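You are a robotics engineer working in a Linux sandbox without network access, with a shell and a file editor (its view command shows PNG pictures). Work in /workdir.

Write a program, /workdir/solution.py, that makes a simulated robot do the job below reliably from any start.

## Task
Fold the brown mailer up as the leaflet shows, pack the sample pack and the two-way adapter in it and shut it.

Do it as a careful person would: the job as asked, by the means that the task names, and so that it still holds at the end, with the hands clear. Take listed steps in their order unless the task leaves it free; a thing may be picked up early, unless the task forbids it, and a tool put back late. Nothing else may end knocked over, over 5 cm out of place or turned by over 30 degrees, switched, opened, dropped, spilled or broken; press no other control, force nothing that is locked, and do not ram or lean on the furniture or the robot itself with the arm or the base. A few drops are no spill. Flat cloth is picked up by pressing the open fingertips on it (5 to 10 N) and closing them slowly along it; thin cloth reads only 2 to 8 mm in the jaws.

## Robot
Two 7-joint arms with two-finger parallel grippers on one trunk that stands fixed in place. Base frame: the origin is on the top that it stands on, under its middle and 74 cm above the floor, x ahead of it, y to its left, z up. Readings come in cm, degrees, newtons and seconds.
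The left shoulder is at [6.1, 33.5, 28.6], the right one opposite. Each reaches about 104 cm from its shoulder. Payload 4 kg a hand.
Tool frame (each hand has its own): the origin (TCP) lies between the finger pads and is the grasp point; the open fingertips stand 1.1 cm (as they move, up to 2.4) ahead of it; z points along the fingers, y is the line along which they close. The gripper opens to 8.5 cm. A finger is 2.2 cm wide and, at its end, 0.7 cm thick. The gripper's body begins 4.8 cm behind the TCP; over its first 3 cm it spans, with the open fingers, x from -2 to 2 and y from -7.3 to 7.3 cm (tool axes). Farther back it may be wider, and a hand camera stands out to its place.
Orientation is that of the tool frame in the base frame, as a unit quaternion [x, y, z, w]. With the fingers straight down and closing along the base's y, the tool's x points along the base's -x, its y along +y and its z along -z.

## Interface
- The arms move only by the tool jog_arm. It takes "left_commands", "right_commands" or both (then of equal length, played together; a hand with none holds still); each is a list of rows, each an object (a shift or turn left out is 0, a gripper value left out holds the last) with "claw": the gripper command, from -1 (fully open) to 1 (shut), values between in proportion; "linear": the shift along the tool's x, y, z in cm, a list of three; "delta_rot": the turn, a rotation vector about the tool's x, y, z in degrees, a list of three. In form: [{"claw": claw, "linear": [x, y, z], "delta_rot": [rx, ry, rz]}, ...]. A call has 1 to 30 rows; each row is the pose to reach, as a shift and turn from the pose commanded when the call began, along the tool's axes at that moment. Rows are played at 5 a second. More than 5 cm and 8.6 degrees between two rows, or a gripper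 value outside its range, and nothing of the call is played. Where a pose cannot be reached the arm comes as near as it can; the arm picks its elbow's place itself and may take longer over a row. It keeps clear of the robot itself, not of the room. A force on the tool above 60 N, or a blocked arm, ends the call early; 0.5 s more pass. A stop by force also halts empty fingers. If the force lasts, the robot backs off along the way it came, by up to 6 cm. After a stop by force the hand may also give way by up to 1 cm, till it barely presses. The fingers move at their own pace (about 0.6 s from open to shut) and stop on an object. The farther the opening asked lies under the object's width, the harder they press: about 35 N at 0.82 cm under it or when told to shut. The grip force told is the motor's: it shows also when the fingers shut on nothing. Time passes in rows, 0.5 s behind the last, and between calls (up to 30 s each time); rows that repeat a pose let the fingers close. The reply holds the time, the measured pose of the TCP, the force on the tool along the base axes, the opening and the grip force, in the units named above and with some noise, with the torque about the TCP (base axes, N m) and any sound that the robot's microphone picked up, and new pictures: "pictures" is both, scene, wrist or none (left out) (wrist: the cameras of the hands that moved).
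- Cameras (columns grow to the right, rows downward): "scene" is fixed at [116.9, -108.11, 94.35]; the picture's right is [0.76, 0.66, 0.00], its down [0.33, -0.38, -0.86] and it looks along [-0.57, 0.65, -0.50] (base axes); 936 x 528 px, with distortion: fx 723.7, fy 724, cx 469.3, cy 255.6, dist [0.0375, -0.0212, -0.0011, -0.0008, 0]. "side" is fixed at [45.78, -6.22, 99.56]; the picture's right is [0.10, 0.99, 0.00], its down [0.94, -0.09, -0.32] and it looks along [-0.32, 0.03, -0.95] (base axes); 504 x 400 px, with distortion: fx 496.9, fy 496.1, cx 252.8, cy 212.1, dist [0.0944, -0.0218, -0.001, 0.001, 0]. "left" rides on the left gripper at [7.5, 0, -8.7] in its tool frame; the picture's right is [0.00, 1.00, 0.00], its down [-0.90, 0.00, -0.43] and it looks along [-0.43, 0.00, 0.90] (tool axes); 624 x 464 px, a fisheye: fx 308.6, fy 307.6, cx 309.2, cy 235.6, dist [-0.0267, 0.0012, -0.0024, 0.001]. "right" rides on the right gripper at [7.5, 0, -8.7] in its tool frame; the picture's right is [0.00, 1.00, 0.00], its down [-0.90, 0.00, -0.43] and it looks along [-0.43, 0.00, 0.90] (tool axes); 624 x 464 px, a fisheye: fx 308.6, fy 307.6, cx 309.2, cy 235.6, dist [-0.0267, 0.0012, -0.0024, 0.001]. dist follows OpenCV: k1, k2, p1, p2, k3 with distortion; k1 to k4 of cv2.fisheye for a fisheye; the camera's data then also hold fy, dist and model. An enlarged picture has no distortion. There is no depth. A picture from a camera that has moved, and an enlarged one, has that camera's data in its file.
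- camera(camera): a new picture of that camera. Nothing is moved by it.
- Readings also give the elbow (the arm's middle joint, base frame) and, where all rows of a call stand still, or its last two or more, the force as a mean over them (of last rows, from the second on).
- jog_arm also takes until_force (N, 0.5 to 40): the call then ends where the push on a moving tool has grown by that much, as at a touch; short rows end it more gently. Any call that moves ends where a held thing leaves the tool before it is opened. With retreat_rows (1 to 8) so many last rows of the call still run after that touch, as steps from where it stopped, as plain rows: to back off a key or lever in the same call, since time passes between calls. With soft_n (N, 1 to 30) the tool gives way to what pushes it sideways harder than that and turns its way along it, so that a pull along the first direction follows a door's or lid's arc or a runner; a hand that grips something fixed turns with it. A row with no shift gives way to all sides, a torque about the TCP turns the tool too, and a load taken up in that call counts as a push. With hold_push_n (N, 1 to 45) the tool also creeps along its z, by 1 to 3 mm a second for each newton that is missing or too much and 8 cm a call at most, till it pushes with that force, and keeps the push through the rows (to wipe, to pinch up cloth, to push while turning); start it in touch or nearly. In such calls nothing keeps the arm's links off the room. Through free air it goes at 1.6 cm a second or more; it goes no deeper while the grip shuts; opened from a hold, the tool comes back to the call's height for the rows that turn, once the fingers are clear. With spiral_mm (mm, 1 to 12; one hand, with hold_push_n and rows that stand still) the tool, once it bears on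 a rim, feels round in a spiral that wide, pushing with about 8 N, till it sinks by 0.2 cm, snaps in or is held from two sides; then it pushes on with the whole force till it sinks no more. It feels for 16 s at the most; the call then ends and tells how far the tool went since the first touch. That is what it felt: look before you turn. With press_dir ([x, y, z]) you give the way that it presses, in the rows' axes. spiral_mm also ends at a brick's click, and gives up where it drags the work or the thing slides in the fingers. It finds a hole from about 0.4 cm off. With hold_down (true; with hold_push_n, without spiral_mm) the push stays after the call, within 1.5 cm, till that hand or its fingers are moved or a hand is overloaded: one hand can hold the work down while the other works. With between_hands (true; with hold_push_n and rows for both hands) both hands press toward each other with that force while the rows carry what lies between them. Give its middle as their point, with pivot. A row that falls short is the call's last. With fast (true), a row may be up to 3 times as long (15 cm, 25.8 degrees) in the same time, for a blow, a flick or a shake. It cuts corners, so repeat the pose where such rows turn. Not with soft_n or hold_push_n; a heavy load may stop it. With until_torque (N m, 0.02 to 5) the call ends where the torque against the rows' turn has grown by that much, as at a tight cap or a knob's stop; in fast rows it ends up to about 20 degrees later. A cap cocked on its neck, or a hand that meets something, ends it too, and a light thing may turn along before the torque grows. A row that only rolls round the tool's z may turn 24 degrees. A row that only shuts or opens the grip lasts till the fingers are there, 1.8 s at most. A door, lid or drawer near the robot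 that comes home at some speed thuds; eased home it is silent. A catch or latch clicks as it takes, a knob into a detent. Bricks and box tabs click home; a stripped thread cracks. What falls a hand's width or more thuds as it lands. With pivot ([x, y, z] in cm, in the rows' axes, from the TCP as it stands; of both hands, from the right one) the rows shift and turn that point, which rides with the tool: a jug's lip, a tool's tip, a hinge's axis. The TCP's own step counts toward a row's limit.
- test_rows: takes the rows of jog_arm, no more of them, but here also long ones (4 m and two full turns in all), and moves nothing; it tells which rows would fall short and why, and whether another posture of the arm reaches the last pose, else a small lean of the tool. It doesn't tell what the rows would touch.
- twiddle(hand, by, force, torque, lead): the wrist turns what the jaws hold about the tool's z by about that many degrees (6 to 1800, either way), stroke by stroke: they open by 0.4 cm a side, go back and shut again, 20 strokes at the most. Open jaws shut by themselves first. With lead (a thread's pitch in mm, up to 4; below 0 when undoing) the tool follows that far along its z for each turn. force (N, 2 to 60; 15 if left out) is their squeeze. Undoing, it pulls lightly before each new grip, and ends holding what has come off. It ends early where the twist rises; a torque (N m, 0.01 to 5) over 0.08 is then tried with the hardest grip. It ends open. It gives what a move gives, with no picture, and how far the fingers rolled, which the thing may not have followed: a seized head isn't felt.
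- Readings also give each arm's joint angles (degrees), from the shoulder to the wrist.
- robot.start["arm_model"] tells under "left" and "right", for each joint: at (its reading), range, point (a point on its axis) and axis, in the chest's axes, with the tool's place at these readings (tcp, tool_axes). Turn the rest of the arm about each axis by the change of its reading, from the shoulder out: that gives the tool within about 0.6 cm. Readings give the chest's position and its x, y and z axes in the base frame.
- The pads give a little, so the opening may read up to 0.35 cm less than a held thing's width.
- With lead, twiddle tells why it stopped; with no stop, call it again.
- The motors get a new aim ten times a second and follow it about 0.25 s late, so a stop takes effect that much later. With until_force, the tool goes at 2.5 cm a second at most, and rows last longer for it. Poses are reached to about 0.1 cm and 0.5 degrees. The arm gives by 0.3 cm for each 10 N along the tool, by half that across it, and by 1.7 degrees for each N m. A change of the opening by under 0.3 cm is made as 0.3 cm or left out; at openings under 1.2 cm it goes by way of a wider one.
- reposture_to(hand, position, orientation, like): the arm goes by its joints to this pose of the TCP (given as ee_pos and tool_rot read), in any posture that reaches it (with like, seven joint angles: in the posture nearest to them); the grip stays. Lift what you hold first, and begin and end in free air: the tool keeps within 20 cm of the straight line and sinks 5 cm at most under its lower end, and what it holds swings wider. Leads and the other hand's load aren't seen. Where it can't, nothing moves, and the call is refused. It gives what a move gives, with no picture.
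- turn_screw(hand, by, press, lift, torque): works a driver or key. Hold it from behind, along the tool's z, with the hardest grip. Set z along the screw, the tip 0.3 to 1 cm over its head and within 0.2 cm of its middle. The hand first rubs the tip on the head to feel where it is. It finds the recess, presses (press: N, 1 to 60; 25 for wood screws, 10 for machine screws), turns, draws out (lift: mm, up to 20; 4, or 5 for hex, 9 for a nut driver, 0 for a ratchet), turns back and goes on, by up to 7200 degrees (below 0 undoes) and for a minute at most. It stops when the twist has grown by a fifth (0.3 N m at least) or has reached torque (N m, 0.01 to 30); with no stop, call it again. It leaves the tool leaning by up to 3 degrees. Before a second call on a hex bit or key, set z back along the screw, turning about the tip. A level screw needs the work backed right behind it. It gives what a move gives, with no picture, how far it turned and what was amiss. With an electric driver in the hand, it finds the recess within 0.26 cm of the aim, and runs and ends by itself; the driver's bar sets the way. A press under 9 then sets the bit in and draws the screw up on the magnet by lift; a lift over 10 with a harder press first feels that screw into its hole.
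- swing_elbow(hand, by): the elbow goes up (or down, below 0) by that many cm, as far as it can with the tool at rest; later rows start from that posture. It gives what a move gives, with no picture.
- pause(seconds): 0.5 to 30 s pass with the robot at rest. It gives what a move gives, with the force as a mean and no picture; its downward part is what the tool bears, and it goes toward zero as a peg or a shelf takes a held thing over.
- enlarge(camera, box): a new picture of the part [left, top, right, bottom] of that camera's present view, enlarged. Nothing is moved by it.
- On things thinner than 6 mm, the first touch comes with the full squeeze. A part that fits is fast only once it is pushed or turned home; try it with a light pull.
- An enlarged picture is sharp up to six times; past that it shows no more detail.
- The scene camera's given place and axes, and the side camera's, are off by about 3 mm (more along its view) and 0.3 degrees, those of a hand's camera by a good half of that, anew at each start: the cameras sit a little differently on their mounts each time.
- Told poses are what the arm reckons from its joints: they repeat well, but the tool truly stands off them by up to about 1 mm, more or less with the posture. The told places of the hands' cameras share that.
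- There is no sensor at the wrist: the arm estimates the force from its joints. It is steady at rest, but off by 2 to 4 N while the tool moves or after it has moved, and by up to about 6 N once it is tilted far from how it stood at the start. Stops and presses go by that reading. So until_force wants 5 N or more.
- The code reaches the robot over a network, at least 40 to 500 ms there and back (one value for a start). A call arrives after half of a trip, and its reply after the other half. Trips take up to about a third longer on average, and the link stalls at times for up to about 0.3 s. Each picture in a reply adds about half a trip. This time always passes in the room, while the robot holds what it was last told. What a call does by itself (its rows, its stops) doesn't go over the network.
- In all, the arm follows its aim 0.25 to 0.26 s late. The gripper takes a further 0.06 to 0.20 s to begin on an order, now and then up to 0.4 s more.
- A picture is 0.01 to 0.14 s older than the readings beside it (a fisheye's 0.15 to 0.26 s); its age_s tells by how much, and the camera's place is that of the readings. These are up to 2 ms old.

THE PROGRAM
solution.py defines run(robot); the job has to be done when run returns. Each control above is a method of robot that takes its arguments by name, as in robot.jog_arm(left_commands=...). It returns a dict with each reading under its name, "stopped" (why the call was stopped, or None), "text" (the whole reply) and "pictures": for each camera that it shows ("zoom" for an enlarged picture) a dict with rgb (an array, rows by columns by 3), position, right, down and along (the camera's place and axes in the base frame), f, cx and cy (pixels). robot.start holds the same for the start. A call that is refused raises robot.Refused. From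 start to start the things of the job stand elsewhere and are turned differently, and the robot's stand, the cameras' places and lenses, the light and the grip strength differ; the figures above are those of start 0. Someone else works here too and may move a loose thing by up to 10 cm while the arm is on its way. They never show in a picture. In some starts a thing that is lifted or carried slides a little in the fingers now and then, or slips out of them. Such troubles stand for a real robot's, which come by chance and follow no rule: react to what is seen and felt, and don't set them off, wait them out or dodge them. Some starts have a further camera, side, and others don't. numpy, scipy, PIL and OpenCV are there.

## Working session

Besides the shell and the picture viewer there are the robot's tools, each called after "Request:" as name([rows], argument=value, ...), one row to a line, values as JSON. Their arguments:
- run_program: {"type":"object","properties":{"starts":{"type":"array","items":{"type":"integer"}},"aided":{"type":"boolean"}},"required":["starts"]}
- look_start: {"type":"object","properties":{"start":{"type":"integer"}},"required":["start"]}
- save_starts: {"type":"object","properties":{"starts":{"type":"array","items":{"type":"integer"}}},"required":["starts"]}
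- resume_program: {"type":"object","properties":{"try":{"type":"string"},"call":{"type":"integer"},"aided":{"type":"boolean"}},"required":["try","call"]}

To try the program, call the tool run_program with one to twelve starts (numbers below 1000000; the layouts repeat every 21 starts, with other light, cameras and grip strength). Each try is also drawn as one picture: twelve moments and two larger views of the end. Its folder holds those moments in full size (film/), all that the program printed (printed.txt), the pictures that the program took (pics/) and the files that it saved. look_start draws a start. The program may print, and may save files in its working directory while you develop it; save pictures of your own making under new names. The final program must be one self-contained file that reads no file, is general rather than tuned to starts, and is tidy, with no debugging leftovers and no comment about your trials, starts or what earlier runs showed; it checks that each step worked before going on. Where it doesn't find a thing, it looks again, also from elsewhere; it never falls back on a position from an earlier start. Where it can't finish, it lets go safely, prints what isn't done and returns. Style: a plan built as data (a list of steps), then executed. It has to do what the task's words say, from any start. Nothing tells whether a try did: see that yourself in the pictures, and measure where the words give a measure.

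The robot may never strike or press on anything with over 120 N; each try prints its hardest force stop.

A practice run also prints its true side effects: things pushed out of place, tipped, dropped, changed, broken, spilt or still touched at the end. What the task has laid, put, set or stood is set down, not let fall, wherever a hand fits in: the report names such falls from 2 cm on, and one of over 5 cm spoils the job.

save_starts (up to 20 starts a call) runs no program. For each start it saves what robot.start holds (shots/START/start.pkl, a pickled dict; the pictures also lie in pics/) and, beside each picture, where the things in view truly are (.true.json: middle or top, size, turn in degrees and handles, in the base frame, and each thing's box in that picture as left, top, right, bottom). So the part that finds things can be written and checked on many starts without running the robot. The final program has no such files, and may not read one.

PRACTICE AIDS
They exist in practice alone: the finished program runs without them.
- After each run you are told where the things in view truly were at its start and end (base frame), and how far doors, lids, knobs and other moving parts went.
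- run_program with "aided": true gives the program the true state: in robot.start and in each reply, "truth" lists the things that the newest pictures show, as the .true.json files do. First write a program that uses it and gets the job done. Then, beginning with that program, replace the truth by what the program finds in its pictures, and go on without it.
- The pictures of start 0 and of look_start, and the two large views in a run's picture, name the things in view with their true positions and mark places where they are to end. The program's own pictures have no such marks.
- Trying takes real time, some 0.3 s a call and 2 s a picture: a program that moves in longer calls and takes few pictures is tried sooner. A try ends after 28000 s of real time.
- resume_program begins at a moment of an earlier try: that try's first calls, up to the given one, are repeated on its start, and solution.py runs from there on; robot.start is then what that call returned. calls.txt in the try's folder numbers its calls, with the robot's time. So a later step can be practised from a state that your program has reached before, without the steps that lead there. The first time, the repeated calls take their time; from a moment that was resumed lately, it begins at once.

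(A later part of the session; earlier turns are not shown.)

Request:
run_program(starts=[5000,5001,5002,5003,5004,5005,5006,5007,5008,5009,5010,5011])

```text
start 5000: the program ran to its end; ended at 596 s after 485 calls; force stops 0; side effects: none; picture: runs/084_start5000/film.png
truly, at the start (base frame, cm): brown mailer middle [24.1, 10.6, 0.2], turned 93.0 degrees; sample pack middle [25.6, -25.4, 1.0], turned 106.0 degrees; brown mailer inside top [23.7, 10.6, 0.3], turned 93.0 degrees; two-way adapter middle [27.3, 41.7, 1.0], turned 15.0 degrees; brown mailer left front ear middle [33.7, -0.4, 0.2], turned to -0.0 degrees (shut 90.0, open 0.0); brown mailer front wall middle [33.1, 11.2, 0.2], turned to 0.0 degrees (shut 90.0, open 0.0); brown mailer left outer wall middle [24.9, -1.8, 0.2], turned to -0.0 degrees (shut 90.0, open 0.0); brown mailer left wall top middle [25.1, -5.3, 0.2], turned to 0.0 degrees (shut 90.0, open 0.0); brown mailer left inner wall middle [25.3, -8.7, 0.2], turned to 0.0 degrees (shut 90.0, open 0.0); brown mailer right front ear middle [32.3, 22.8, 0.2], turned to -0.0 degrees (shut 90.0, open 0.0); brown mailer left back ear middle [15.9, -1.5, 0.2], turned to 0.0 degrees (shut 90.0, open 0.0); brown mailer back wall middle [15.1, 10.1, 0.2], turned to -0.0 degrees (shut 90.0, open 0.0); brown mailer right outer wall middle [23.4, 23.1, 0.2], turned to -0.0 degrees (shut 90.0, open 0.0); brown mailer right wall top middle [23.2, 26.6, 0.2], turned to 0.0 degrees (shut 90.0, open 0.0); brown mailer right back ear middle [14.5, 21.7, 0.2], turned to 0.0 degrees (shut 90.0, open 0.0); brown mailer left lid wing middle [6.8, -1.0, 0.2], turned to 0.0 degrees (shut 90.0, open 0.0)
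truly, at the end (base frame, cm): brown mailer middle [29.0, -0.3, 0.2], turned 90.0 degrees; sample pack middle [29.1, -3.4, 1.3], turned -176.0 degrees; two-way adapter middle [29.5, 3.3, 1.3], turned 1.0 degrees; brown mailer right wall top middle [28.9, 8.7, 6.4], turned to 93.1 degrees (shut 90.0, open 0.0); brown mailer left wall top middle [29.1, -9.3, 6.4], turned to 93.6 degrees (shut 90.0, open 0.0); brown mailer left front ear middle [32.4, -9.3, 3.2], turned to 89.5 degrees (shut 90.0, open 0.0); brown mailer right front ear middle [32.2, 8.7, 3.2], turned to 89.5 degrees (shut 90.0, open 0.0); brown mailer left lid wing middle [28.9, -8.6, 4.1], turned to 87.9 degrees (shut 90.0, open 0.0); brown mailer right lid wing middle [28.8, 7.9, 4.1], turned to 89.0 degrees (shut 90.0, open 0.0); brown mailer left outer wall middle [29.1, -9.7, 3.3], turned to 89.6 degrees (shut 90.0, open 0.0); brown mailer right outer wall middle [28.9, 9.0, 3.3], turned to 89.6 degrees (shut 90.0, open 0.0); brown mailer left inner wall middle [29.1, -9.0, 3.3], turned to 86.8 degrees (shut 90.0, open 0.0); brown mailer right inner wall middle [28.9, 8.3, 3.3], turned to 86.3 degrees (shut 90.0, open 0.0); brown mailer right back ear middle [25.7, 8.7, 3.2], turned to 89.5 degrees (shut 90.0, open 0.0); brown mailer left back ear middle [25.8, -9.3, 3.2], turned to 89.5 degrees (shut 90.0, open 0.0); brown mailer lid middle [28.8, -0.3, 6.4], turned to 90.9 degrees (shut 90.0, open 0.0)
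truly, parts that move: brown mailer left front ear turns from 90 (shut) to 0 (open) degrees: -0 at the start, -57.4 to 146.3 on the way, 89.5 at the end; brown mailer front wall turns from 90 (shut) to 0 (open) degrees: 0 at the start, 0 to 154.8 on the way, 89.8 at the end; brown mailer left outer wall turns from 90 (shut) to 0 (open) degrees: -0 at the start, -0 to 90.4 on the way, 89.6 at the end; brown mailer left wall top turns from 90 (shut) to 0 (open) degrees: 0 at the start, 0 to 98.2 on the way, 93.6 at the end; brown mailer left inner wall turns from 90 (shut) to 0 (open) degrees: 0 at the start, 0 to 111.8 on the way, 86.8 at the end; brown mailer right front ear turns from 90 (shut) to 0 (open) degrees: -0 at the start, -57.4 to 148.6 on the way, 89.5 at the end; brown mailer left back ear turns from 90 (shut) to 0 (open) degrees: 0 at the start, 0 to 145.7 on the way, 89.5 at the end; brown mailer back wall turns from 90 (shut) to 0 (open) degrees: -0 at the start, -0 to 91.2 on the way, 89.8 at the end
The mailer is folded, packed and shut.

start 5001: the program ran to its end; ended at 727 s after 481 calls; force stops 0; side effects: none; picture: runs/084_start5001/film.png
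truly, at the start (base frame, cm): brown mailer middle [18.3, -4.1, 0.2], turned 56.0 degrees; sample pack middle [23.7, -30.0, 1.0], turned 92.0 degrees; brown mailer inside top [18.0, -3.9, 0.3], turned 56.0 degrees; two-way adapter middle [20.6, 29.5, 1.0], turned 39.0 degrees; brown mailer right inner wall middle [29.1, 12.0, 0.2], turned to 0.0 degrees (shut 90.0, open 0.0); brown mailer right wall top middle [27.2, 9.1, 0.2], turned to 0.0 degrees (shut 90.0, open 0.0); brown mailer right front ear middle [32.2, 0.5, 0.2], turned to -0.0 degrees (shut 90.0, open 0.0); brown mailer right outer wall middle [25.3, 6.3, 0.2], turned to -0.0 degrees (shut 90.0, open 0.0); brown mailer front wall middle [25.8, -9.2, 0.2], turned to 0.0 degrees (shut 90.0, open 0.0); brown mailer right back ear middle [17.4, 10.5, 0.2], turned to 0.0 degrees (shut 90.0, open 0.0); brown mailer left front ear middle [19.2, -18.7, 0.2], turned to -0.0 degrees (shut 90.0, open 0.0)
truly, at the end (base frame, cm): brown mailer middle [28.7, -0.1, 0.2], turned 90.0 degrees; sample pack middle [29.0, -3.3, 1.3], turned -177.0 degrees; brown mailer inside top [28.3, -0.1, 0.3], turned 90.0 degrees; two-way adapter middle [29.9, 3.3, 1.3], turned -3.0 degrees; brown mailer left wall top middle [28.7, -9.1, 6.4], turned to 93.8 degrees (shut 90.0, open 0.0); brown mailer right wall top middle [28.7, 8.9, 6.4], turned to 93.2 degrees (shut 90.0, open 0.0); brown mailer right front ear middle [32.0, 8.9, 3.2], turned to 89.5 degrees (shut 90.0, open 0.0); brown mailer left front ear middle [32.0, -9.1, 3.2], turned to 89.5 degrees (shut 90.0, open 0.0); brown mailer left lid wing middle [28.5, -8.4, 4.0], turned to 87.9 degrees (shut 90.0, open 0.0); brown mailer right lid wing middle [28.6,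 8.1, 4.0], turned to 89.0 degrees (shut 90.0, open 0.0); brown mailer right outer wall middle [28.7, 9.2, 3.3], turned to 89.6 degrees (shut 90.0, open 0.0); brown mailer left outer wall middle [28.7, -9.5, 3.3], turned to 89.6 degrees (shut 90.0, open 0.0); brown mailer left inner wall middle [28.7, -8.8, 3.3], turned to 86.6 degrees (shut 90.0, open 0.0); brown mailer right inner wall middle [28.7, 8.5, 3.3], turned to 86.2 degrees (shut 90.0, open 0.0); brown mailer left back ear middle [25.4, -9.1, 3.2], turned to 89.5 degrees (shut 90.0, open 0.0); brown mailer right back ear middle [25.4, 8.9, 3.2], turned to 89.5 degrees (shut 90.0, open 0.0)
truly, parts that move: brown mailer right inner wall turns from 90 (shut) to 0 (open) degrees: 0 at the start, 0 to 107.5 on the way, 86.2 at the end; brown mailer right wall top turns from 90 (shut) to 0 (open) degrees: 0 at the start, 0 to 98.5 on the way, 93.2 at the end; brown mailer right front ear turns from 90 (shut) to 0 (open) degrees: -0 at the start, -63.7 to 151.8 on the way, 89.5 at the end; brown mailer right outer wall turns from 90 (shut) to 0 (open) degrees: -0 at the start, -0 to 90.4 on the way, 89.6 at the end; brown mailer front wall turns from 90 (shut) to 0 (open) degrees: 0 at the start, 0 to 156.6 on the way, 89.8 at the end; brown mailer right back ear turns from 90 (shut) to 0 (open) degrees: 0 at the start, 0 to 147.4 on the way, 89.5 at the end; brown mailer left front ear turns from 90 (shut) to 0 (open) degrees: -0 at the start, -63.7 to 147.5 on the way, 89.5 at the end; brown mailer left outer wall turns from 90 (shut) to 0 (open) degrees: -0 at the start, -0 to 90.4 on the way, 89.6 at the end
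The mailer is folded, packed and shut.

start 5002: the program ran to its end; ended at 682 s after 537 calls; force stops 0; side effects: none; picture: runs/084_start5002/film.png
truly, at the start (base frame, cm): brown mailer middle [30.2, 6.9, 0.2], turned 79.0 degrees; sample pack middle [3.9, -17.0, 1.0], turned -143.0 degrees; brown mailer inside top [29.8, 7.0, 0.3], turned 79.0 degrees; two-way adapter middle [26.8, 44.1, 1.0], turned -84.0 degrees; brown mailer front wall middle [39.0, 5.2, 0.2], turned to 0.0 degrees (shut 90.0, open 0.0); brown mailer left front ear middle [36.8, -6.2, 0.2], turned to -0.0 degrees (shut 90.0, open 0.0); brown mailer left outer wall middle [27.8, -5.4, 0.2], turned to -0.0 degrees (shut 90.0, open 0.0); brown mailer left wall top middle [27.2, -8.8, 0.2], turned to 0.0 degrees (shut 90.0, open 0.0); brown mailer right front ear middle [41.1, 16.6, 0.2], turned to -0.0 degrees (shut 90.0, open 0.0); brown mailer back wall middle [21.2, 8.6, 0.2], turned to -0.0 degrees (shut 90.0, open 0.0); brown mailer left inner wall middle [26.5, -12.2, 0.2], turned to 0.0 degrees (shut 90.0, open 0.0); brown mailer right outer wall middle [32.5, 19.2, 0.2], turned to -0.0 degrees (shut 90.0, open 0.0); brown mailer left back ear middle [19.2, -2.9, 0.2], turned to 0.0 degrees (shut 90.0, open 0.0); brown mailer right wall top middle [33.1, 22.6, 0.2], turned to 0.0 degrees (shut 90.0, open 0.0); brown mailer right back ear middle [23.6, 20.0, 0.2], turned to 0.0 degrees (shut 90.0, open 0.0); brown mailer right inner wall middle [33.8, 26.0, 0.2], turned to 0.0 degrees (shut 90.0, open 0.0)
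truly, at the end (base frame, cm): brown mailer middle [28.9, -0.3, 0.2], turned 90.0 degrees; sample pack middle [29.2, -3.4, 1.3], turned -179.0 degrees; brown mailer inside top [28.5, -0.3, 0.3], turned 90.0 degrees; brown mailer left wall top middle [29.0, -9.3, 6.4], turned to 93.8 degrees (shut 90.0, open 0.0); brown mailer right wall top middle [28.9, 8.7, 6.4], turned to 93.2 degrees (shut 90.0, open 0.0); brown mailer right front ear middle [32.2, 8.8, 3.2], turned to 89.5 degrees (shut 90.0, open 0.0); brown mailer left front ear middle [32.3, -9.3, 3.2], turned to 89.5 degrees (shut 90.0, open 0.0); brown mailer left lid wing middle [28.9, -8.6, 4.0], turned to 88.0 degrees (shut 90.0, open 0.0); brown mailer right lid wing middle [28.8, 8.0, 4.0], turned to 89.0 degrees (shut 90.0, open 0.0); brown mailer left outer wall middle [29.0, -9.6, 3.3], turned to 89.6 degrees (shut 90.0, open 0.0); brown mailer right outer wall middle [28.9, 9.1, 3.3], turned to 89.6 degrees (shut 90.0, open 0.0); brown mailer left inner wall middle [29.0, -9.0, 3.3], turned to 86.5 degrees (shut 90.0, open 0.0); brown mailer right inner wall middle [28.9, 8.4, 3.3], turned to 86.1 degrees (shut 90.0, open 0.0); brown mailer left back ear middle [25.7, -9.3, 3.2], turned to 89.5 degrees (shut 90.0, open 0.0); brown mailer right back ear middle [25.6, 8.7, 3.2], turned to 89.5 degrees (shut 90.0, open 0.0); brown mailer lid middle [28.8, -0.3, 6.4], turned to 90.9 degrees (shut 90.0, open 0.0)
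truly, parts that move: brown mailer front wall turns from 90 (shut) to 0 (open) degrees: 0 at the start, 0 to 152.3 on the way, 89.8 at the end; brown mailer left front ear turns from 90 (shut) to 0 (open) degrees: -0 at the start, -48.5 to 145.9 on the way, 89.5 at the end; brown mailer left outer wall turns from 90 (shut) to 0 (open) degrees: -0 at the start, -0 to 90.4 on the way, 89.6 at the end; brown mailer left wall top turns from 90 (shut) to 0 (open) degrees: 0 at the start, 0 to 98.2 on the way, 93.8 at the end; brown mailer right front ear turns from 90 (shut) to 0 (open) degrees: -0 at the start, -48.5 to 147.8 on the way, 89.5 at the end; brown mailer back wall turns from 90 (shut) to 0 (open) degrees: -0 at the start, -0 to 91.3 on the way, 89.9 at the end; brown mailer left inner wall turns from 90 (shut) to 0 (open) degrees: 0 at the start, 0 to 112.3 on the way, 86.5 at the end; brown mailer right outer wall turns from 90 (shut) to 0 (open) degrees: -0 at the start, -0 to 90.4 on the way, 89.6 at the end
Trouble with 'lay the sample pack within reach': the sample pack is not between the fingers.
The mailer is folded, packed and shut.

start 5003: the program ran to its end; ended at 636 s after 478 calls; force stops 0; side effects: none; picture: runs/084_start5003/film.png
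truly, at the start (base frame, cm): brown mailer middle [23.0, 9.8, 0.2], turned 96.0 degrees; sample pack middle [18.3, -32.8, 1.0], turned -106.0 degrees; brown mailer inside top [22.6, 9.8, 0.3], turned 96.0 degrees; two-way adapter middle [24.3, 39.9, 1.0], turned 58.0 degrees; brown mailer left front ear middle [33.0, -0.8, 0.2], turned to -0.0 degrees (shut 90.0, open 0.0); brown mailer left wall top middle [24.6, -6.1, 0.2], turned to 0.0 degrees (shut 90.0, open 0.0); brown mailer left outer wall middle [24.2, -2.6, 0.2], turned to -0.0 degrees (shut 90.0, open 0.0); brown mailer left inner wall middle [24.9, -9.5, 0.2], turned to 0.0 degrees (shut 90.0, open 0.0); brown mailer front wall middle [31.9, 10.7, 0.2], turned to 0.0 degrees (shut 90.0, open 0.0); brown mailer left back ear middle [15.3, -2.7, 0.2], turned to 0.0 degrees (shut 90.0, open 0.0); brown mailer back wall middle [13.9, 8.9, 0.2], turned to -0.0 degrees (shut 90.0, open 0.0); brown mailer right front ear middle [30.6, 22.3, 0.2], turned to -0.0 degrees (shut 90.0, open 0.0)
truly, at the end (base frame, cm): brown mailer middle [28.9, -0.1, 0.2], turned 90.0 degrees; sample pack middle [29.4, -3.3, 1.3], turned -176.0 degrees; brown mailer inside top [28.5, -0.1, 0.3], turned 90.0 degrees; two-way adapter middle [30.1, 3.5, 1.3], turned -2.0 degrees; brown mailer left wall top middle [29.0, -9.1, 6.4], turned to 93.8 degrees (shut 90.0, open 0.0); brown mailer right wall top middle [28.9, 9.0, 6.4], turned to 93.2 degrees (shut 90.0, open 0.0); brown mailer left front ear middle [32.2, -9.1, 3.2], turned to 89.5 degrees (shut 90.0, open 0.0); brown mailer right front ear middle [32.2, 9.0, 3.2], turned to 89.5 degrees (shut 90.0, open 0.0); brown mailer left lid wing middle [28.8, -8.3, 4.1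], turned to 88.0 degrees (shut 90.0, open 0.0); brown mailer right lid wing middle [28.8, 8.2, 4.1], turned to 89.0 degrees (shut 90.0, open 0.0); brown mailer left outer wall middle [29.0, -9.4, 3.3], turned to 89.6 degrees (shut 90.0, open 0.0); brown mailer right outer wall middle [28.9, 9.3, 3.3], turned to 89.6 degrees (shut 90.0, open 0.0); brown mailer left inner wall middle [29.0, -8.8, 3.3], turned to 86.5 degrees (shut 90.0, open 0.0); brown mailer right inner wall middle [28.9, 8.6, 3.3], turned to 86.1 degrees (shut 90.0, open 0.0); brown mailer left back ear middle [25.7, -9.1, 3.2], turned to 89.5 degrees (shut 90.0, open 0.0); brown mailer right back ear middle [25.6, 8.9, 3.2], turned to 89.5 degrees (shut 90.0, open 0.0)
truly, parts that move: brown mailer left front ear turns from 90 (shut) to 0 (open) degrees: -0 at the start, -55.4 to 146.1 on the way, 89.5 at the end; brown mailer left wall top turns from 90 (shut) to 0 (open) degrees: 0 at the start, 0 to 98.4 on the way, 93.8 at the end; brown mailer left outer wall turns from 90 (shut) to 0 (open) degrees: -0 at the start, -0 to 90.4 on the way, 89.6 at the end; brown mailer left inner wall turns from 90 (shut) to 0 (open) degrees: 0 at the start, 0 to 116.7 on the way, 86.5 at the end; brown mailer front wall turns from 90 (shut) to 0 (open) degrees: 0 at the start, 0 to 154.1 on the way, 89.7 at the end; brown mailer left back ear turns from 90 (shut) to 0 (open) degrees: 0 at the start, 0 to 145.3 on the way, 89.5 at the end; brown mailer back wall turns from 90 (shut) to 0 (open) degrees: -0 at the start, -0 to 91.2 on the way, 89.7 at the end; brown mailer right front ear turns from 90 (shut) to 0 (open) degrees: -0 at the start, -55.4 to 147.8 on the way, 89.5 at the end
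The mailer is folded, packed and shut.

start 5004: the program ran to its end; ended at 649 s after 552 calls; force stops 2, the hardest at 60 N; side effects: none; picture: runs/084_start5004/film.png
truly, at the start (base frame, cm): brown mailer middle [15.5, 6.4, 0.2], turned 88.0 degrees; sample pack middle [1.2, -20.9, 1.0], turned -21.0 degrees; brown mailer inside top [15.1, 6.4, 0.3], turned 88.0 degrees; two-way adapter middle [22.2, 32.4, 1.0], turned -163.0 degrees; brown mailer front wall middle [24.5, 6.0, 0.2], turned to 0.0 degrees (shut 90.0, open 0.0); brown mailer left front ear middle [23.9, -5.6, 0.2], turned to -0.0 degrees (shut 90.0, open 0.0); brown mailer right front ear middle [24.8, 17.6, 0.2], turned to -0.0 degrees (shut 90.0, open 0.0); brown mailer left outer wall middle [15.0, -6.1, 0.2], turned to -0.0 degrees (shut 90.0, open 0.0); brown mailer left wall top middle [14.8, -9.6, 0.2], turned to 0.0 degrees (shut 90.0, open 0.0); brown mailer right outer wall middle [16.0, 18.9, 0.2], turned to -0.0 degrees (shut 90.0, open 0.0); brown mailer left inner wall middle [14.7, -13.0, 0.2], turned to 0.0 degrees (shut 90.0, open 0.0); brown mailer right wall top middle [16.1, 22.3, 0.2], turned to 0.0 degrees (shut 90.0, open 0.0); brown mailer back wall middle [6.4, 6.7, 0.2], turned to -0.0 degrees (shut 90.0, open 0.0); brown mailer right inner wall middle [16.2, 25.8, 0.2], turned to 0.0 degrees (shut 90.0, open 0.0); brown mailer left back ear middle [6.1, -4.9, 0.2], turned to 0.0 degrees (shut 90.0, open 0.0); brown mailer right back ear middle [7.0, 18.3, 0.2], turned to 0.0 degrees (shut 90.0, open 0.0)
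truly, at the end (base frame, cm): brown mailer middle [25.7, 0.1, 0.2], turned 90.0 degrees; sample pack middle [26.0, -3.0, 1.3], turned -178.0 degrees; brown mailer inside top [25.3, 0.1, 0.3], turned 90.0 degrees; two-way adapter middle [25.2, 3.8, 1.3], turned 178.0 degrees; brown mailer right wall top middle [25.6, 9.1, 6.4], turned to 92.9 degrees (shut 90.0, open 0.0); brown mailer left wall top middle [25.7, -8.9, 6.4], turned to 93.6 degrees (shut 90.0, open 0.0); brown mailer right front ear middle [28.9, 9.1, 3.2], turned to 89.5 degrees (shut 90.0, open 0.0); brown mailer left front ear middle [29.0, -8.9, 3.2], turned to 89.5 degrees (shut 90.0, open 0.0); brown mailer right lid wing middle [25.5, 8.3, 4.0], turned to 89.0 degrees (shut 90.0, open 0.0); brown mailer left lid wing middle [25.5, -8.2, 4.1], turned to 87.9 degrees (shut 90.0, open 0.0); brown mailer right outer wall middle [25.6, 9.5, 3.3], turned to 89.6 degrees (shut 90.0, open 0.0); brown mailer left outer wall middle [25.7, -9.2, 3.3], turned to 89.6 degrees (shut 90.0, open 0.0); brown mailer right inner wall middle [25.6, 8.7, 3.3], turned to 86.5 degrees (shut 90.0, open 0.0); brown mailer left inner wall middle [25.7, -8.6, 3.3], turned to 86.8 degrees (shut 90.0, open 0.0); brown mailer right back ear middle [22.3, 9.1, 3.2], turned to 89.5 degrees (shut 90.0, open 0.0); brown mailer left back ear middle [22.4, -8.9, 3.2], turned to 89.5 degrees (shut 90.0, open 0.0)
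truly, parts that move: brown mailer front wall turns from 90 (shut) to 0 (open) degrees: 0 at the start, 0 to 155.2 on the way, 89.6 at the end; brown mailer left front ear turns from 90 (shut) to 0 (open) degrees: -0 at the start, -58.8 to 145.8 on the way, 89.5 at the end; brown mailer right front ear turns from 90 (shut) to 0 (open) degrees: -0 at the start, -58.8 to 148.7 on the way, 89.5 at the end; brown mailer left outer wall turns from 90 (shut) to 0 (open) degrees: -0 at the start, -0 to 90.4 on the way, 89.6 at the end; brown mailer left wall top turns from 90 (shut) to 0 (open) degrees: 0 at the start, 0 to 94.8 on the way, 93.6 at the end; brown mailer right outer wall turns from 90 (shut) to 0 (open) degrees: -0 at the start, -0 to 90.5 on the way, 89.6 at the end; brown mailer left inner wall turns from 90 (shut) to 0 (open) degrees: 0 at the start, 0 to 114.4 on the way, 86.8 at the end; brown mailer right wall top turns from 90 (shut) to 0 (open) degrees: 0 at the start, 0 to 98.4 on the way, 92.9 at the end
Trouble with 'roll the second side wall in': stopped in row 2 (left hand): the force on the tool passed its limit at 60 N (the readings are from after the stop); the commanded pose is now the measured one.
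Trouble with 'roll the second side wall in': stopped in row 2 (left hand): the force on the tool passed its limit at 60 N (the readings are from after the stop); the commanded pose is now the measured one.
The mailer is folded, packed and shut.

start 5005: the program ran to its end; ended at 583 s after 498 calls; force stops 0; side effects: none; picture: runs/084_start5005/film.png
truly, at the start (base frame, cm): brown mailer middle [29.7, 3.4, 0.2], turned 110.0 degrees; sample pack middle [23.3, -31.5, 1.0], turned 114.0 degrees; brown mailer inside top [29.4, 3.2, 0.3], turned 110.0 degrees; two-way adapter middle [34.4, 31.8, 1.0], turned 147.0 degrees; brown mailer left inner wall middle [36.5, -14.8, 0.2], turned to 0.0 degrees (shut 90.0, open 0.0); brown mailer left wall top middle [35.3, -11.6, 0.2], turned to 0.0 degrees (shut 90.0, open 0.0); brown mailer left front ear middle [42.1, -4.4, 0.2], turned to -0.0 degrees (shut 90.0, open 0.0); brown mailer left outer wall middle [34.1, -8.3, 0.2], turned to -0.0 degrees (shut 90.0, open 0.0); brown mailer left back ear middle [25.4, -10.6, 0.2], turned to 0.0 degrees (shut 90.0, open 0.0); brown mailer front wall middle [38.2, 6.5, 0.2], turned to 0.0 degrees (shut 90.0, open 0.0); brown mailer right front ear middle [34.1, 17.4, 0.2], turned to -0.0 degrees (shut 90.0, open 0.0); brown mailer back wall middle [21.2, 0.2, 0.2], turned to -0.0 degrees (shut 90.0, open 0.0); brown mailer left lid wing middle [16.5, -12.8, 0.2], turned to 0.0 degrees (shut 90.0, open 0.0); brown mailer right outer wall middle [25.4, 15.1, 0.2], turned to -0.0 degrees (shut 90.0, open 0.0); brown mailer right wall top middle [24.2, 18.4, 0.2], turned to 0.0 degrees (shut 90.0, open 0.0); brown mailer right inner wall middle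 [23.0, 21.6, 0.2], turned to 0.0 degrees (shut 90.0, open 0.0)
truly, at the end (base frame, cm): brown mailer middle [29.0, 0.0, 0.2], turned 91.0 degrees; sample pack middle [29.4, -3.1, 1.3], turned -179.0 degrees; brown mailer inside top [28.6, 0.0, 0.3], turned 91.0 degrees; two-way adapter middle [28.7, 3.6, 1.3], turned 179.0 degrees; brown mailer left wall top middle [29.1, -9.0, 6.4], turned to 93.9 degrees (shut 90.0, open 0.0); brown mailer right wall top middle [28.9, 9.0, 6.4], turned to 93.2 degrees (shut 90.0, open 0.0); brown mailer right front ear middle [32.2, 9.0, 3.2], turned to 89.5 degrees (shut 90.0, open 0.0); brown mailer left front ear middle [32.3, -9.0, 3.2], turned to 89.5 degrees (shut 90.0, open 0.0); brown mailer left lid wing middle [28.9, -8.3, 4.1], turned to 87.9 degrees (shut 90.0, open 0.0); brown mailer right lid wing middle [28.7, 8.2, 4.1], turned to 89.0 degrees (shut 90.0, open 0.0); brown mailer left outer wall middle [29.1, -9.4, 3.3], turned to 89.6 degrees (shut 90.0, open 0.0); brown mailer right outer wall middle [28.9, 9.4, 3.3], turned to 89.6 degrees (shut 90.0, open 0.0); brown mailer left inner wall middle [29.1, -8.7, 3.3], turned to 86.5 degrees (shut 90.0, open 0.0); brown mailer right inner wall middle [28.9, 8.6, 3.3], turned to 86.1 degrees (shut 90.0, open 0.0); brown mailer left back ear middle [25.7, -9.0, 3.2], turned to 89.5 degrees (shut 90.0, open 0.0); brown mailer right back ear middle [25.6, 9.0, 3.2], turned to 89.5 degrees (shut 90.0, open 0.0)
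truly, parts that move: brown mailer left inner wall turns from 90 (shut) to 0 (open) degrees: 0 at the start, 0 to 110.8 on the way, 86.5 at the end; brown mailer left wall top turns from 90 (shut) to 0 (open) degrees: 0 at the start, 0 to 98.1 on the way, 93.9 at the end; brown mailer left front ear turns from 90 (shut) to 0 (open) degrees: -0 at the start, -57.4 to 146.7 on the way, 89.5 at the end; brown mailer left outer wall turns from 90 (shut) to 0 (open) degrees: -0 at the start, -0 to 90.4 on the way, 89.6 at the end; brown mailer left back ear turns from 90 (shut) to 0 (open) degrees: 0 at the start, 0 to 146.1 on the way, 89.5 at the end; brown mailer front wall turns from 90 (shut) to 0 (open) degrees: 0 at the start, 0 to 154.7 on the way, 90.2 at the end; brown mailer right front ear turns from 90 (shut) to 0 (open) degrees: -0 at the start, -57.4 to 148.1 on the way, 89.5 at the end; brown mailer back wall turns from 90 (shut) to 0 (open) degrees: -0 at the start, -0 to 91.3 on the way, 89.3 at the end
Trouble with 'pack the sample pack': the sample pack has moved.
The mailer is folded, packed and shut.

start 5006: the program ran to its end; ended at 699 s after 490 calls; force stops 0; side effects: none; picture: runs/084_start5006/film.png
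truly, at the start (base frame, cm): brown mailer middle [23.0, -5.2, 0.2], turned 66.0 degrees; sample pack middle [26.2, -29.9, 1.0], turned 112.0 degrees; brown mailer inside top [22.6, -5.0, 0.3], turned 66.0 degrees; two-way adapter middle [16.3, 23.8, 1.0], turned -3.0 degrees; brown mailer right inner wall middle [31.0, 12.5, 0.2], turned to 0.0 degrees (shut 90.0, open 0.0); brown mailer right front ear middle [35.9, 1.7, 0.2], turned to -0.0 degrees (shut 90.0, open 0.0); brown mailer right wall top middle [29.6, 9.4, 0.2], turned to 0.0 degrees (shut 90.0, open 0.0); brown mailer right outer wall middle [28.1, 6.2, 0.2], turned to -0.0 degrees (shut 90.0, open 0.0); brown mailer left front ear middle [26.3, -19.5, 0.2], turned to -0.0 degrees (shut 90.0, open 0.0); brown mailer right back ear middle [19.6, 9.1, 0.2], turned to 0.0 degrees (shut 90.0, open 0.0); brown mailer front wall middle [31.2, -8.9, 0.2], turned to 0.0 degrees (shut 90.0, open 0.0); brown mailer left wall top middle [16.4, -19.8, 0.2], turned to 0.0 degrees (shut 90.0, open 0.0); brown mailer left outer wall middle [17.9, -16.6, 0.2], turned to -0.0 degrees (shut 90.0, open 0.0); brown mailer left inner wall middle [15.0, -22.9, 0.2], turned to 0.0 degrees (shut 90.0, open 0.0); brown mailer back wall middle [14.7, -1.5, 0.2], turned to -0.0 degrees (shut 90.0, open 0.0); brown mailer right lid wing middle [10.9, 11.8, 0.2], turned to 0.0 degrees (shut 90.0, open 0.0)
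truly, at the end (base frame, cm): brown mailer middle [29.1, 0.1, 0.2], turned 91.0 degrees; sample pack middle [29.2, -3.2, 1.3], turned -179.0 degrees; brown mailer inside top [28.7, 0.1, 0.3], turned 91.0 degrees; two-way adapter middle [29.7, 3.8, 1.3], turned -1.0 degrees; brown mailer left wall top middle [29.2, -9.0, 6.4], turned to 93.7 degrees (shut 90.0, open 0.0); brown mailer right wall top middle [29.0, 9.1, 6.4], turned to 93.0 degrees (shut 90.0, open 0.0); brown mailer left front ear middle [32.5, -8.9, 3.2], turned to 89.5 degrees (shut 90.0, open 0.0); brown mailer right front ear middle [32.3, 9.1, 3.2], turned to 89.5 degrees (shut 90.0, open 0.0); brown mailer left lid wing middle [29.0, -8.2, 4.0], turned to 88.0 degrees (shut 90.0, open 0.0); brown mailer right lid wing middle [28.9, 8.3, 4.0], turned to 89.0 degrees (shut 90.0, open 0.0); brown mailer left outer wall middle [29.2, -9.3, 3.3], turned to 89.6 degrees (shut 90.0, open 0.0); brown mailer right outer wall middle [29.0, 9.4, 3.3], turned to 89.6 degrees (shut 90.0, open 0.0); brown mailer left inner wall middle [29.2, -8.6, 3.3], turned to 86.6 degrees (shut 90.0, open 0.0); brown mailer right inner wall middle [29.0, 8.7, 3.3], turned to 86.4 degrees (shut 90.0, open 0.0); brown mailer left back ear middle [25.9, -9.0, 3.2], turned to 89.5 degrees (shut 90.0, open 0.0); brown mailer right back ear middle [25.7, 9.0, 3.2], turned to 89.5 degrees (shut 90.0, open 0.0)
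truly, parts that move: brown mailer right inner wall turns from 90 (shut) to 0 (open) degrees: 0 at the start, 0 to 111.9 on the way, 86.4 at the end; brown mailer right front ear turns from 90 (shut) to 0 (open) degrees: -0 at the start, -59.9 to 151.5 on the way, 89.5 at the end; brown mailer right wall top turns from 90 (shut) to 0 (open) degrees: 0 at the start, 0 to 98.5 on the way, 93 at the end; brown mailer right outer wall turns from 90 (shut) to 0 (open) degrees: -0 at the start, -0 to 90.4 on the way, 89.6 at the end; brown mailer left front ear turns from 90 (shut) to 0 (open) degrees: -0 at the start, -59.9 to 149.2 on the way, 89.5 at the end; brown mailer right back ear turns from 90 (shut) to 0 (open) degrees: 0 at the start, 0 to 146.4 on the way, 89.5 at the end; brown mailer front wall turns from 90 (shut) to 0 (open) degrees: 0 at the start, 0 to 155.5 on the way, 89.7 at the end; brown mailer left wall top turns from 90 (shut) to 0 (open) degrees: 0 at the start, 0 to 99 on the way, 93.7 at the end
The mailer is folded, packed and shut.

start 5007: the program ran to its end; ended at 618 s after 529 calls; force stops 0; side effects: none; picture: runs/084_start5007/film.png
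truly, at the start (base frame, cm): brown mailer middle [26.1, -1.2, 0.2], turned 113.0 degrees; sample pack middle [17.8, -30.6, 1.0], turned 97.0 degrees; brown mailer inside top [25.7, -1.4, 0.3], turned 113.0 degrees; two-way adapter middle [20.4, 25.7, 1.0], turned -62.0 degrees; brown mailer right front ear middle [29.8, 13.0, 0.2], turned to -0.0 degrees (shut 90.0, open 0.0); brown mailer front wall middle [34.4, 2.3, 0.2], turned to 0.0 degrees (shut 90.0, open 0.0); brown mailer left inner wall middle [33.6, -19.1, 0.2], turned to 0.0 degrees (shut 90.0, open 0.0); brown mailer left front ear middle [38.8, -8.5, 0.2], turned to -0.0 degrees (shut 90.0, open 0.0); brown mailer left wall top middle [32.3, -15.9, 0.2], turned to 0.0 degrees (shut 90.0, open 0.0); brown mailer left outer wall middle [31.0, -12.7, 0.2], turned to -0.0 degrees (shut 90.0, open 0.0); brown mailer right outer wall middle [21.3, 10.3, 0.2], turned to -0.0 degrees (shut 90.0, open 0.0); brown mailer right wall top middle [19.9, 13.5, 0.2], turned to 0.0 degrees (shut 90.0, open 0.0); brown mailer right inner wall middle [18.6, 16.7, 0.2], turned to 0.0 degrees (shut 90.0, open 0.0); brown mailer left back ear middle [22.4, -15.4, 0.2], turned to 0.0 degrees (shut 90.0, open 0.0); brown mailer right back ear middle [13.4, 6.0, 0.2], turned to 0.0 degrees (shut 90.0, open 0.0); brown mailer back wall middle [17.8, -4.7, 0.2], turned to -0.0 degrees (shut 90.0, open 0.0)
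truly, at the end (base frame, cm): brown mailer middle [29.1, 0.0, 0.2], turned 91.0 degrees; sample pack middle [29.3, -3.2, 1.3], turned -177.0 degrees; brown mailer inside top [28.7, 0.0, 0.3], turned 91.0 degrees; two-way adapter middle [29.9, 3.7, 1.3], turned 0.0 degrees; brown mailer left wall top middle [29.2, -9.1, 6.4], turned to 93.8 degrees (shut 90.0, open 0.0); brown mailer right wall top middle [28.9, 9.0, 6.4], turned to 93.1 degrees (shut 90.0, open 0.0); brown mailer left front ear middle [32.5, -9.0, 3.2], turned to 89.5 degrees (shut 90.0, open 0.0); brown mailer right front ear middle [32.2, 9.0, 3.2], turned to 89.5 degrees (shut 90.0, open 0.0); brown mailer left lid wing middle [29.0, -8.3, 4.1], turned to 88.1 degrees (shut 90.0, open 0.0); brown mailer right lid wing middle [28.7, 8.2, 4.1], turned to 89.0 degrees (shut 90.0, open 0.0); brown mailer left outer wall middle [29.2, -9.4, 3.3], turned to 89.6 degrees (shut 90.0, open 0.0); brown mailer right outer wall middle [28.9, 9.3, 3.3], turned to 89.6 degrees (shut 90.0, open 0.0); brown mailer left inner wall middle [29.2, -8.7, 3.3], turned to 86.4 degrees (shut 90.0, open 0.0); brown mailer right inner wall middle [28.9, 8.6, 3.3], turned to 86.2 degrees (shut 90.0, open 0.0); brown mailer left back ear middle [25.9, -9.1, 3.2], turned to 89.5 degrees (shut 90.0, open 0.0); brown mailer right back ear middle [25.6, 8.9, 3.2], turned to 89.5 degrees (shut 90.0, open 0.0)
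truly, parts that move: brown mailer right front ear turns from 90 (shut) to 0 (open) degrees: -0 at the start, -58.1 to 147.7 on the way, 89.5 at the end; brown mailer front wall turns from 90 (shut) to 0 (open) degrees: 0 at the start, 0 to 155 on the way, 89.2 at the end; brown mailer left inner wall turns from 90 (shut) to 0 (open) degrees: 0 at the start, 0 to 110.8 on the way, 86.4 at the end; brown mailer left front ear turns from 90 (shut) to 0 (open) degrees: -0 at the start, -58.1 to 150 on the way, 89.5 at the end; brown mailer left wall top turns from 90 (shut) to 0 (open) degrees: 0 at the start, 0 to 98.5 on the way, 93.8 at the end; brown mailer left outer wall turns from 90 (shut) to 0 (open) degrees: -0 at the start, -0 to 90.4 on the way, 89.6 at the end; brown mailer right outer wall turns from 90 (shut) to 0 (open) degrees: -0 at the start, -0 to 90.4 on the way, 89.6 at the end; brown mailer right wall top turns from 90 (shut) to 0 (open) degrees: 0 at the start, 0 to 98.6 on the way, 93.1 at the end
The mailer is folded, packed and shut.

start 5008: the program ran to its end; ended at 702 s after 480 calls; force stops 0; side effects: none; picture: runs/084_start5008/film.png
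truly, at the start (base frame, cm): brown mailer middle [20.3, 2.2, 0.2], turned 79.0 degrees; sample pack middle [23.6, -37.1, 1.0], turned -173.0 degrees; brown mailer inside top [19.9, 2.2, 0.3], turned 79.0 degrees; two-way adapter middle [21.4, 38.8, 1.0], turned -174.0 degrees; brown mailer right front ear middle [31.2, 11.9, 0.2], turned to -0.0 degrees (shut 90.0, open 0.0); brown mailer left front ear middle [26.9, -10.9, 0.2], turned to -0.0 degrees (shut 90.0, open 0.0); brown mailer front wall middle [29.1, 0.5, 0.2], turned to 0.0 degrees (shut 90.0, open 0.0); brown mailer right inner wall middle [23.8, 21.2, 0.2], turned to 0.0 degrees (shut 90.0, open 0.0); brown mailer right wall top middle [23.2, 17.9, 0.2], turned to 0.0 degrees (shut 90.0, open 0.0); brown mailer right outer wall middle [22.6, 14.5, 0.2], turned to -0.0 degrees (shut 90.0, open 0.0); brown mailer left outer wall middle [18.0, -10.1, 0.2], turned to -0.0 degrees (shut 90.0, open 0.0); brown mailer left wall top middle [17.3, -13.5, 0.2], turned to 0.0 degrees (shut 90.0, open 0.0); brown mailer left inner wall middle [16.7, -16.9, 0.2], turned to 0.0 degrees (shut 90.0, open 0.0); brown mailer right back ear middle [13.6, 15.2, 0.2], turned to 0.0 degrees (shut 90.0, open 0.0)
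truly, at the end (base frame, cm): brown mailer middle [29.1, 0.1, 0.2], turned 90.0 degrees; sample pack middle [29.4, -3.0, 1.3], turned -179.0 degrees; brown mailer inside top [28.7, 0.1, 0.3], turned 90.0 degrees; two-way adapter middle [28.9, 3.7, 1.3], turned 178.0 degrees; brown mailer left wall top middle [29.1, -8.9, 6.4], turned to 93.7 degrees (shut 90.0, open 0.0); brown mailer right wall top middle [29.1, 9.1, 6.4], turned to 93.2 degrees (shut 90.0, open 0.0); brown mailer left front ear middle [32.4, -8.9, 3.2], turned to 89.5 degrees (shut 90.0, open 0.0); brown mailer right front ear middle [32.4, 9.1, 3.2], turned to 89.5 degrees (shut 90.0, open 0.0); brown mailer left lid wing middle [28.9, -8.2, 4.1], turned to 87.9 degrees (shut 90.0, open 0.0); brown mailer right lid wing middle [29.0, 8.4, 4.1], turned to 89.0 degrees (shut 90.0, open 0.0); brown mailer left outer wall middle [29.1, -9.2, 3.3], turned to 89.6 degrees (shut 90.0, open 0.0); brown mailer right outer wall middle [29.1, 9.5, 3.3], turned to 89.6 degrees (shut 90.0, open 0.0); brown mailer left inner wall middle [29.1, -8.6, 3.3], turned to 86.7 degrees (shut 90.0, open 0.0); brown mailer right inner wall middle [29.1, 8.7, 3.3], turned to 86.1 degrees (shut 90.0, open 0.0); brown mailer left back ear middle [25.8, -8.9, 3.2], turned to 89.5 degrees (shut 90.0, open 0.0); brown mailer right back ear middle [25.8, 9.1, 3.2], turned to 89.5 degrees (shut 90.0, open 0.0)
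truly, parts that move: brown mailer right front ear turns from 90 (shut) to 0 (open) degrees: -0 at the start, -51.9 to 148.6 on the way, 89.5 at the end; brown mailer left front ear turns from 90 (shut) to 0 (open) degrees: -0 at the start, -51.9 to 149.3 on the way, 89.5 at the end; brown mailer front wall turns from 90 (shut) to 0 (open) degrees: 0 at the start, 0 to 153.1 on the way, 89.6 at the end; brown mailer right inner wall turns from 90 (shut) to 0 (open) degrees: 0 at the start, 0 to 110.9 on the way, 86.1 at the end; brown mailer right wall top turns from 90 (shut) to 0 (open) degrees: 0 at the start, 0 to 98.6 on the way, 93.2 at the end; brown mailer right outer wall turns from 90 (shut) to 0 (open) degrees: -0 at the start, -0 to 90.4 on the way, 89.6 at the end; brown mailer left outer wall turns from 90 (shut) to 0 (open) degrees: -0 at the start, -0 to 90.4 on the way, 89.6 at the end; brown mailer left wall top turns from 90 (shut) to 0 (open) degrees: 0 at the start, 0 to 98.4 on the way, 93.7 at the end
The mailer is folded, packed and shut.

start 5009: the program ran to its end; ended at 567 s after 476 calls; force stops 0; side effects: none; picture: runs/084_start5009/film.png
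truly, at the start (base frame, cm): brown mailer middle [19.4, 7.9, 0.2], turned 85.0 degrees; sample pack middle [19.5, -40.5, 1.0], turned 122.0 degrees; brown mailer inside top [19.0, 7.9, 0.3], turned 85.0 degrees; two-way adapter middle [22.9, 39.0, 1.0], turned 111.0 degrees; brown mailer right front ear middle [29.2, 18.7, 0.2], turned to -0.0 degrees (shut 90.0, open 0.0); brown mailer left front ear middle [27.3, -4.4, 0.2], turned to -0.0 degrees (shut 90.0, open 0.0); brown mailer right inner wall middle [21.0, 27.2, 0.2], turned to 0.0 degrees (shut 90.0, open 0.0); brown mailer front wall middle [28.4, 7.1, 0.2], turned to 0.0 degrees (shut 90.0, open 0.0); brown mailer right wall top middle [20.7, 23.8, 0.2], turned to 0.0 degrees (shut 90.0, open 0.0); brown mailer right outer wall middle [20.4, 20.4, 0.2], turned to -0.0 degrees (shut 90.0, open 0.0); brown mailer left wall top middle [18.0, -8.0, 0.2], turned to 0.0 degrees (shut 90.0, open 0.0); brown mailer left inner wall middle [17.7, -11.4, 0.2], turned to 0.0 degrees (shut 90.0, open 0.0); brown mailer left outer wall middle [18.3, -4.6, 0.2], turned to -0.0 degrees (shut 90.0, open 0.0); brown mailer right back ear middle [11.5, 20.2, 0.2], turned to 0.0 degrees (shut 90.0, open 0.0); brown mailer left back ear middle [9.5, -2.9, 0.2], turned to 0.0 degrees (shut 90.0, open 0.0)
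truly, at the end (base frame, cm): brown mailer middle [28.7, -0.2, 0.2], turned 91.0 degrees; sample pack middle [29.1, -3.3, 1.3], turned -178.0 degrees; brown mailer inside top [28.3, -0.2, 0.3], turned 91.0 degrees; two-way adapter middle [28.1, 3.5, 1.3], turned 177.0 degrees; brown mailer left wall top middle [28.8, -9.2, 6.4], turned to 93.8 degrees (shut 90.0, open 0.0); brown mailer right wall top middle [28.6, 8.9, 6.4], turned to 93.2 degrees (shut 90.0, open 0.0); brown mailer right front ear middle [31.9, 8.9, 3.2], turned to 89.5 degrees (shut 90.0, open 0.0); brown mailer left front ear middle [32.1, -9.1, 3.2], turned to 89.5 degrees (shut 90.0, open 0.0); brown mailer left lid wing middle [28.6, -8.5, 4.0], turned to 88.0 degrees (shut 90.0, open 0.0); brown mailer right lid wing middle [28.5, 8.1, 4.0], turned to 89.0 degrees (shut 90.0, open 0.0); brown mailer left outer wall middle [28.8, -9.5, 3.3], turned to 89.6 degrees (shut 90.0, open 0.0); brown mailer right outer wall middle [28.6, 9.2, 3.3], turned to 89.6 degrees (shut 90.0, open 0.0); brown mailer left inner wall middle [28.8, -8.9, 3.3], turned to 86.6 degrees (shut 90.0, open 0.0); brown mailer right inner wall middle [28.7, 8.5, 3.3], turned to 86.2 degrees (shut 90.0, open 0.0); brown mailer left back ear middle [25.5, -9.2, 3.2], turned to 89.5 degrees (shut 90.0, open 0.0); brown mailer right back ear middle [25.4, 8.8, 3.2], turned to 89.5 degrees (shut 90.0, open 0.0)
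truly, parts that move: brown mailer right front ear turns from 90 (shut) to 0 (open) degrees: -0 at the start, -56.5 to 149.9 on the way, 89.5 at the end; brown mailer left front ear turns from 90 (shut) to 0 (open) degrees: -0 at the start, -56.5 to 148.7 on the way, 89.5 at the end; brown mailer right inner wall turns from 90 (shut) to 0 (open) degrees: 0 at the start, 0 to 111.6 on the way, 86.2 at the end; brown mailer front wall turns from 90 (shut) to 0 (open) degrees: 0 at the start, 0 to 154.5 on the way, 90 at the end; brown mailer right wall top turns from 90 (shut) to 0 (open) degrees: 0 at the start, 0 to 98.3 on the way, 93.2 at the end; brown mailer right outer wall turns from 90 (shut) to 0 (open) degrees: -0 at the start, -0 to 90.4 on the way, 89.6 at the end; brown mailer left wall top turns from 90 (shut) to 0 (open) degrees: 0 at the start, 0 to 98.1 on the way, 93.8 at the end; brown mailer left inner wall turns from 90 (shut) to 0 (open) degrees: 0 at the start, 0 to 110.6 on the way, 86.6 at the end
The mailer is folded, packed and shut.

start 5010: the program ran to its end; ended at 683 s after 563 calls; force stops 0; side effects: none; picture: runs/084_start5010/film.png
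truly, at the start (base frame, cm): brown mailer middle [9.7, 15.8, 0.2], turned -98.0 degrees; sample pack middle [23.1, 41.3, 1.0], turned 149.0 degrees; brown mailer inside top [10.1, 15.7, 0.3], turned -98.0 degrees; two-way adapter middle [19.3, -28.5, 1.0], turned 157.0 degrees; fuse carton middle [58.0, 56.0, 4.5], turned -87.0 degrees; marker pen middle [47.0, 50.0, 0.9], turned -78.0 degrees; fuse carton middle [58.5, 48.5, 4.5], turned -92.0 degrees; fuse carton middle [58.0, 41.0, 4.5], turned -85.0 degrees; leaflet middle [51.9, 10.2, 13.3], turned -92.0 degrees; brown mailer tuck flap middle [35.9, 12.1, 0.2], turned to -0.0 degrees (shut 90.0, open 0.0); brown mailer right lid wing middle [26.1, 2.8, 0.2], turned to 0.0 degrees (shut 90.0, open 0.0); brown mailer lid middle [27.5, 13.3, 0.2], turned to -0.0 degrees (shut 90.0, open 0.0); brown mailer right back ear middle [16.9, 3.0, 0.2], turned to 0.0 degrees (shut 90.0, open 0.0); brown mailer back wall middle [18.7, 14.5, 0.2], turned to -0.0 degrees (shut 90.0, open 0.0); brown mailer left lid wing middle [29.0, 23.7, 0.2], turned to 0.0 degrees (shut 90.0, open 0.0); grip carton middle [58.5, -20.0, 4.5], turned -94.0 degrees
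truly, at the end (base frame, cm): brown mailer middle [21.5, 0.0, 0.2], turned 91.0 degrees; sample pack middle [21.8, 3.1, 1.3], turned 179.0 degrees; brown mailer inside top [21.1, 0.0, 0.3], turned 91.0 degrees; two-way adapter middle [21.2, -3.7, 1.3], turned -178.0 degrees; brown mailer left wall top middle [21.5, -9.0, 6.4], turned to 93.8 degrees (shut 90.0, open 0.0); brown mailer right wall top middle [21.4, 9.0, 6.4], turned to 92.9 degrees (shut 90.0, open 0.0); brown mailer left front ear middle [24.8, -9.0, 3.2], turned to 89.5 degrees (shut 90.0, open 0.0); brown mailer right front ear middle [24.7, 9.0, 3.2], turned to 89.5 degrees (shut 90.0, open 0.0); brown mailer left lid wing middle [21.4, -8.3, 4.1], turned to 87.9 degrees (shut 90.0, open 0.0); brown mailer right lid wing middle [21.2, 8.2, 4.1], turned to 89.0 degrees (shut 90.0, open 0.0); brown mailer left outer wall middle [21.5, -9.3, 3.3], turned to 89.6 degrees (shut 90.0, open 0.0); brown mailer right outer wall middle [21.4, 9.4, 3.3], turned to 89.6 degrees (shut 90.0, open 0.0); brown mailer left inner wall middle [21.5, -8.7, 3.3], turned to 86.6 degrees (shut 90.0, open 0.0); brown mailer right inner wall middle [21.4, 8.6, 3.3], turned to 86.4 degrees (shut 90.0, open 0.0); brown mailer left back ear middle [18.2, -9.0, 3.2], turned to 89.5 degrees (shut 90.0, open 0.0); brown mailer right back ear middle [18.1, 9.0, 3.2], turned to 89.5 degrees (shut 90.0, open 0.0)
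truly, parts that move: brown mailer tuck flap turns from 90 (shut) to 0 (open) degrees: -0 at the start, -0 to 113.1 on the way, 88.7 at the end; brown mailer right lid wing turns from 90 (shut) to 0 (open) degrees: 0 at the start, -0.3 to 97.7 on the way, 89 at the end; brown mailer lid turns from 90 (shut) to 0 (open) degrees: -0 at the start, -3 to 90.9 on the way, 90.8 at the end; brown mailer right back ear turns from 90 (shut) to 0 (open) degrees: 0 at the start, -0.1 to 146.1 on the way, 89.5 at the end; brown mailer back wall turns from 90 (shut) to 0 (open) degrees: -0 at the start, -0.2 to 91.3 on the way, 89.7 at the end; brown mailer left lid wing turns from 90 (shut) to 0 (open) degrees: 0 at the start, -0.1 to 97.9 on the way, 87.9 at the end; brown mailer left back ear turns from 90 (shut) to 0 (open) degrees: 0 at the start, 0 to 144.8 on the way, 89.5 at the end; brown mailer left inner wall turns from 90 (shut) to 0 (open) degrees: 0 at the start, 0 to 115.9 on the way, 86.6 at the end
The mailer is folded, packed and shut.

start 5011: the program ran to its end; ended at 808 s after 567 calls; force stops 0; side effects: none; picture: runs/084_start5011/film.png
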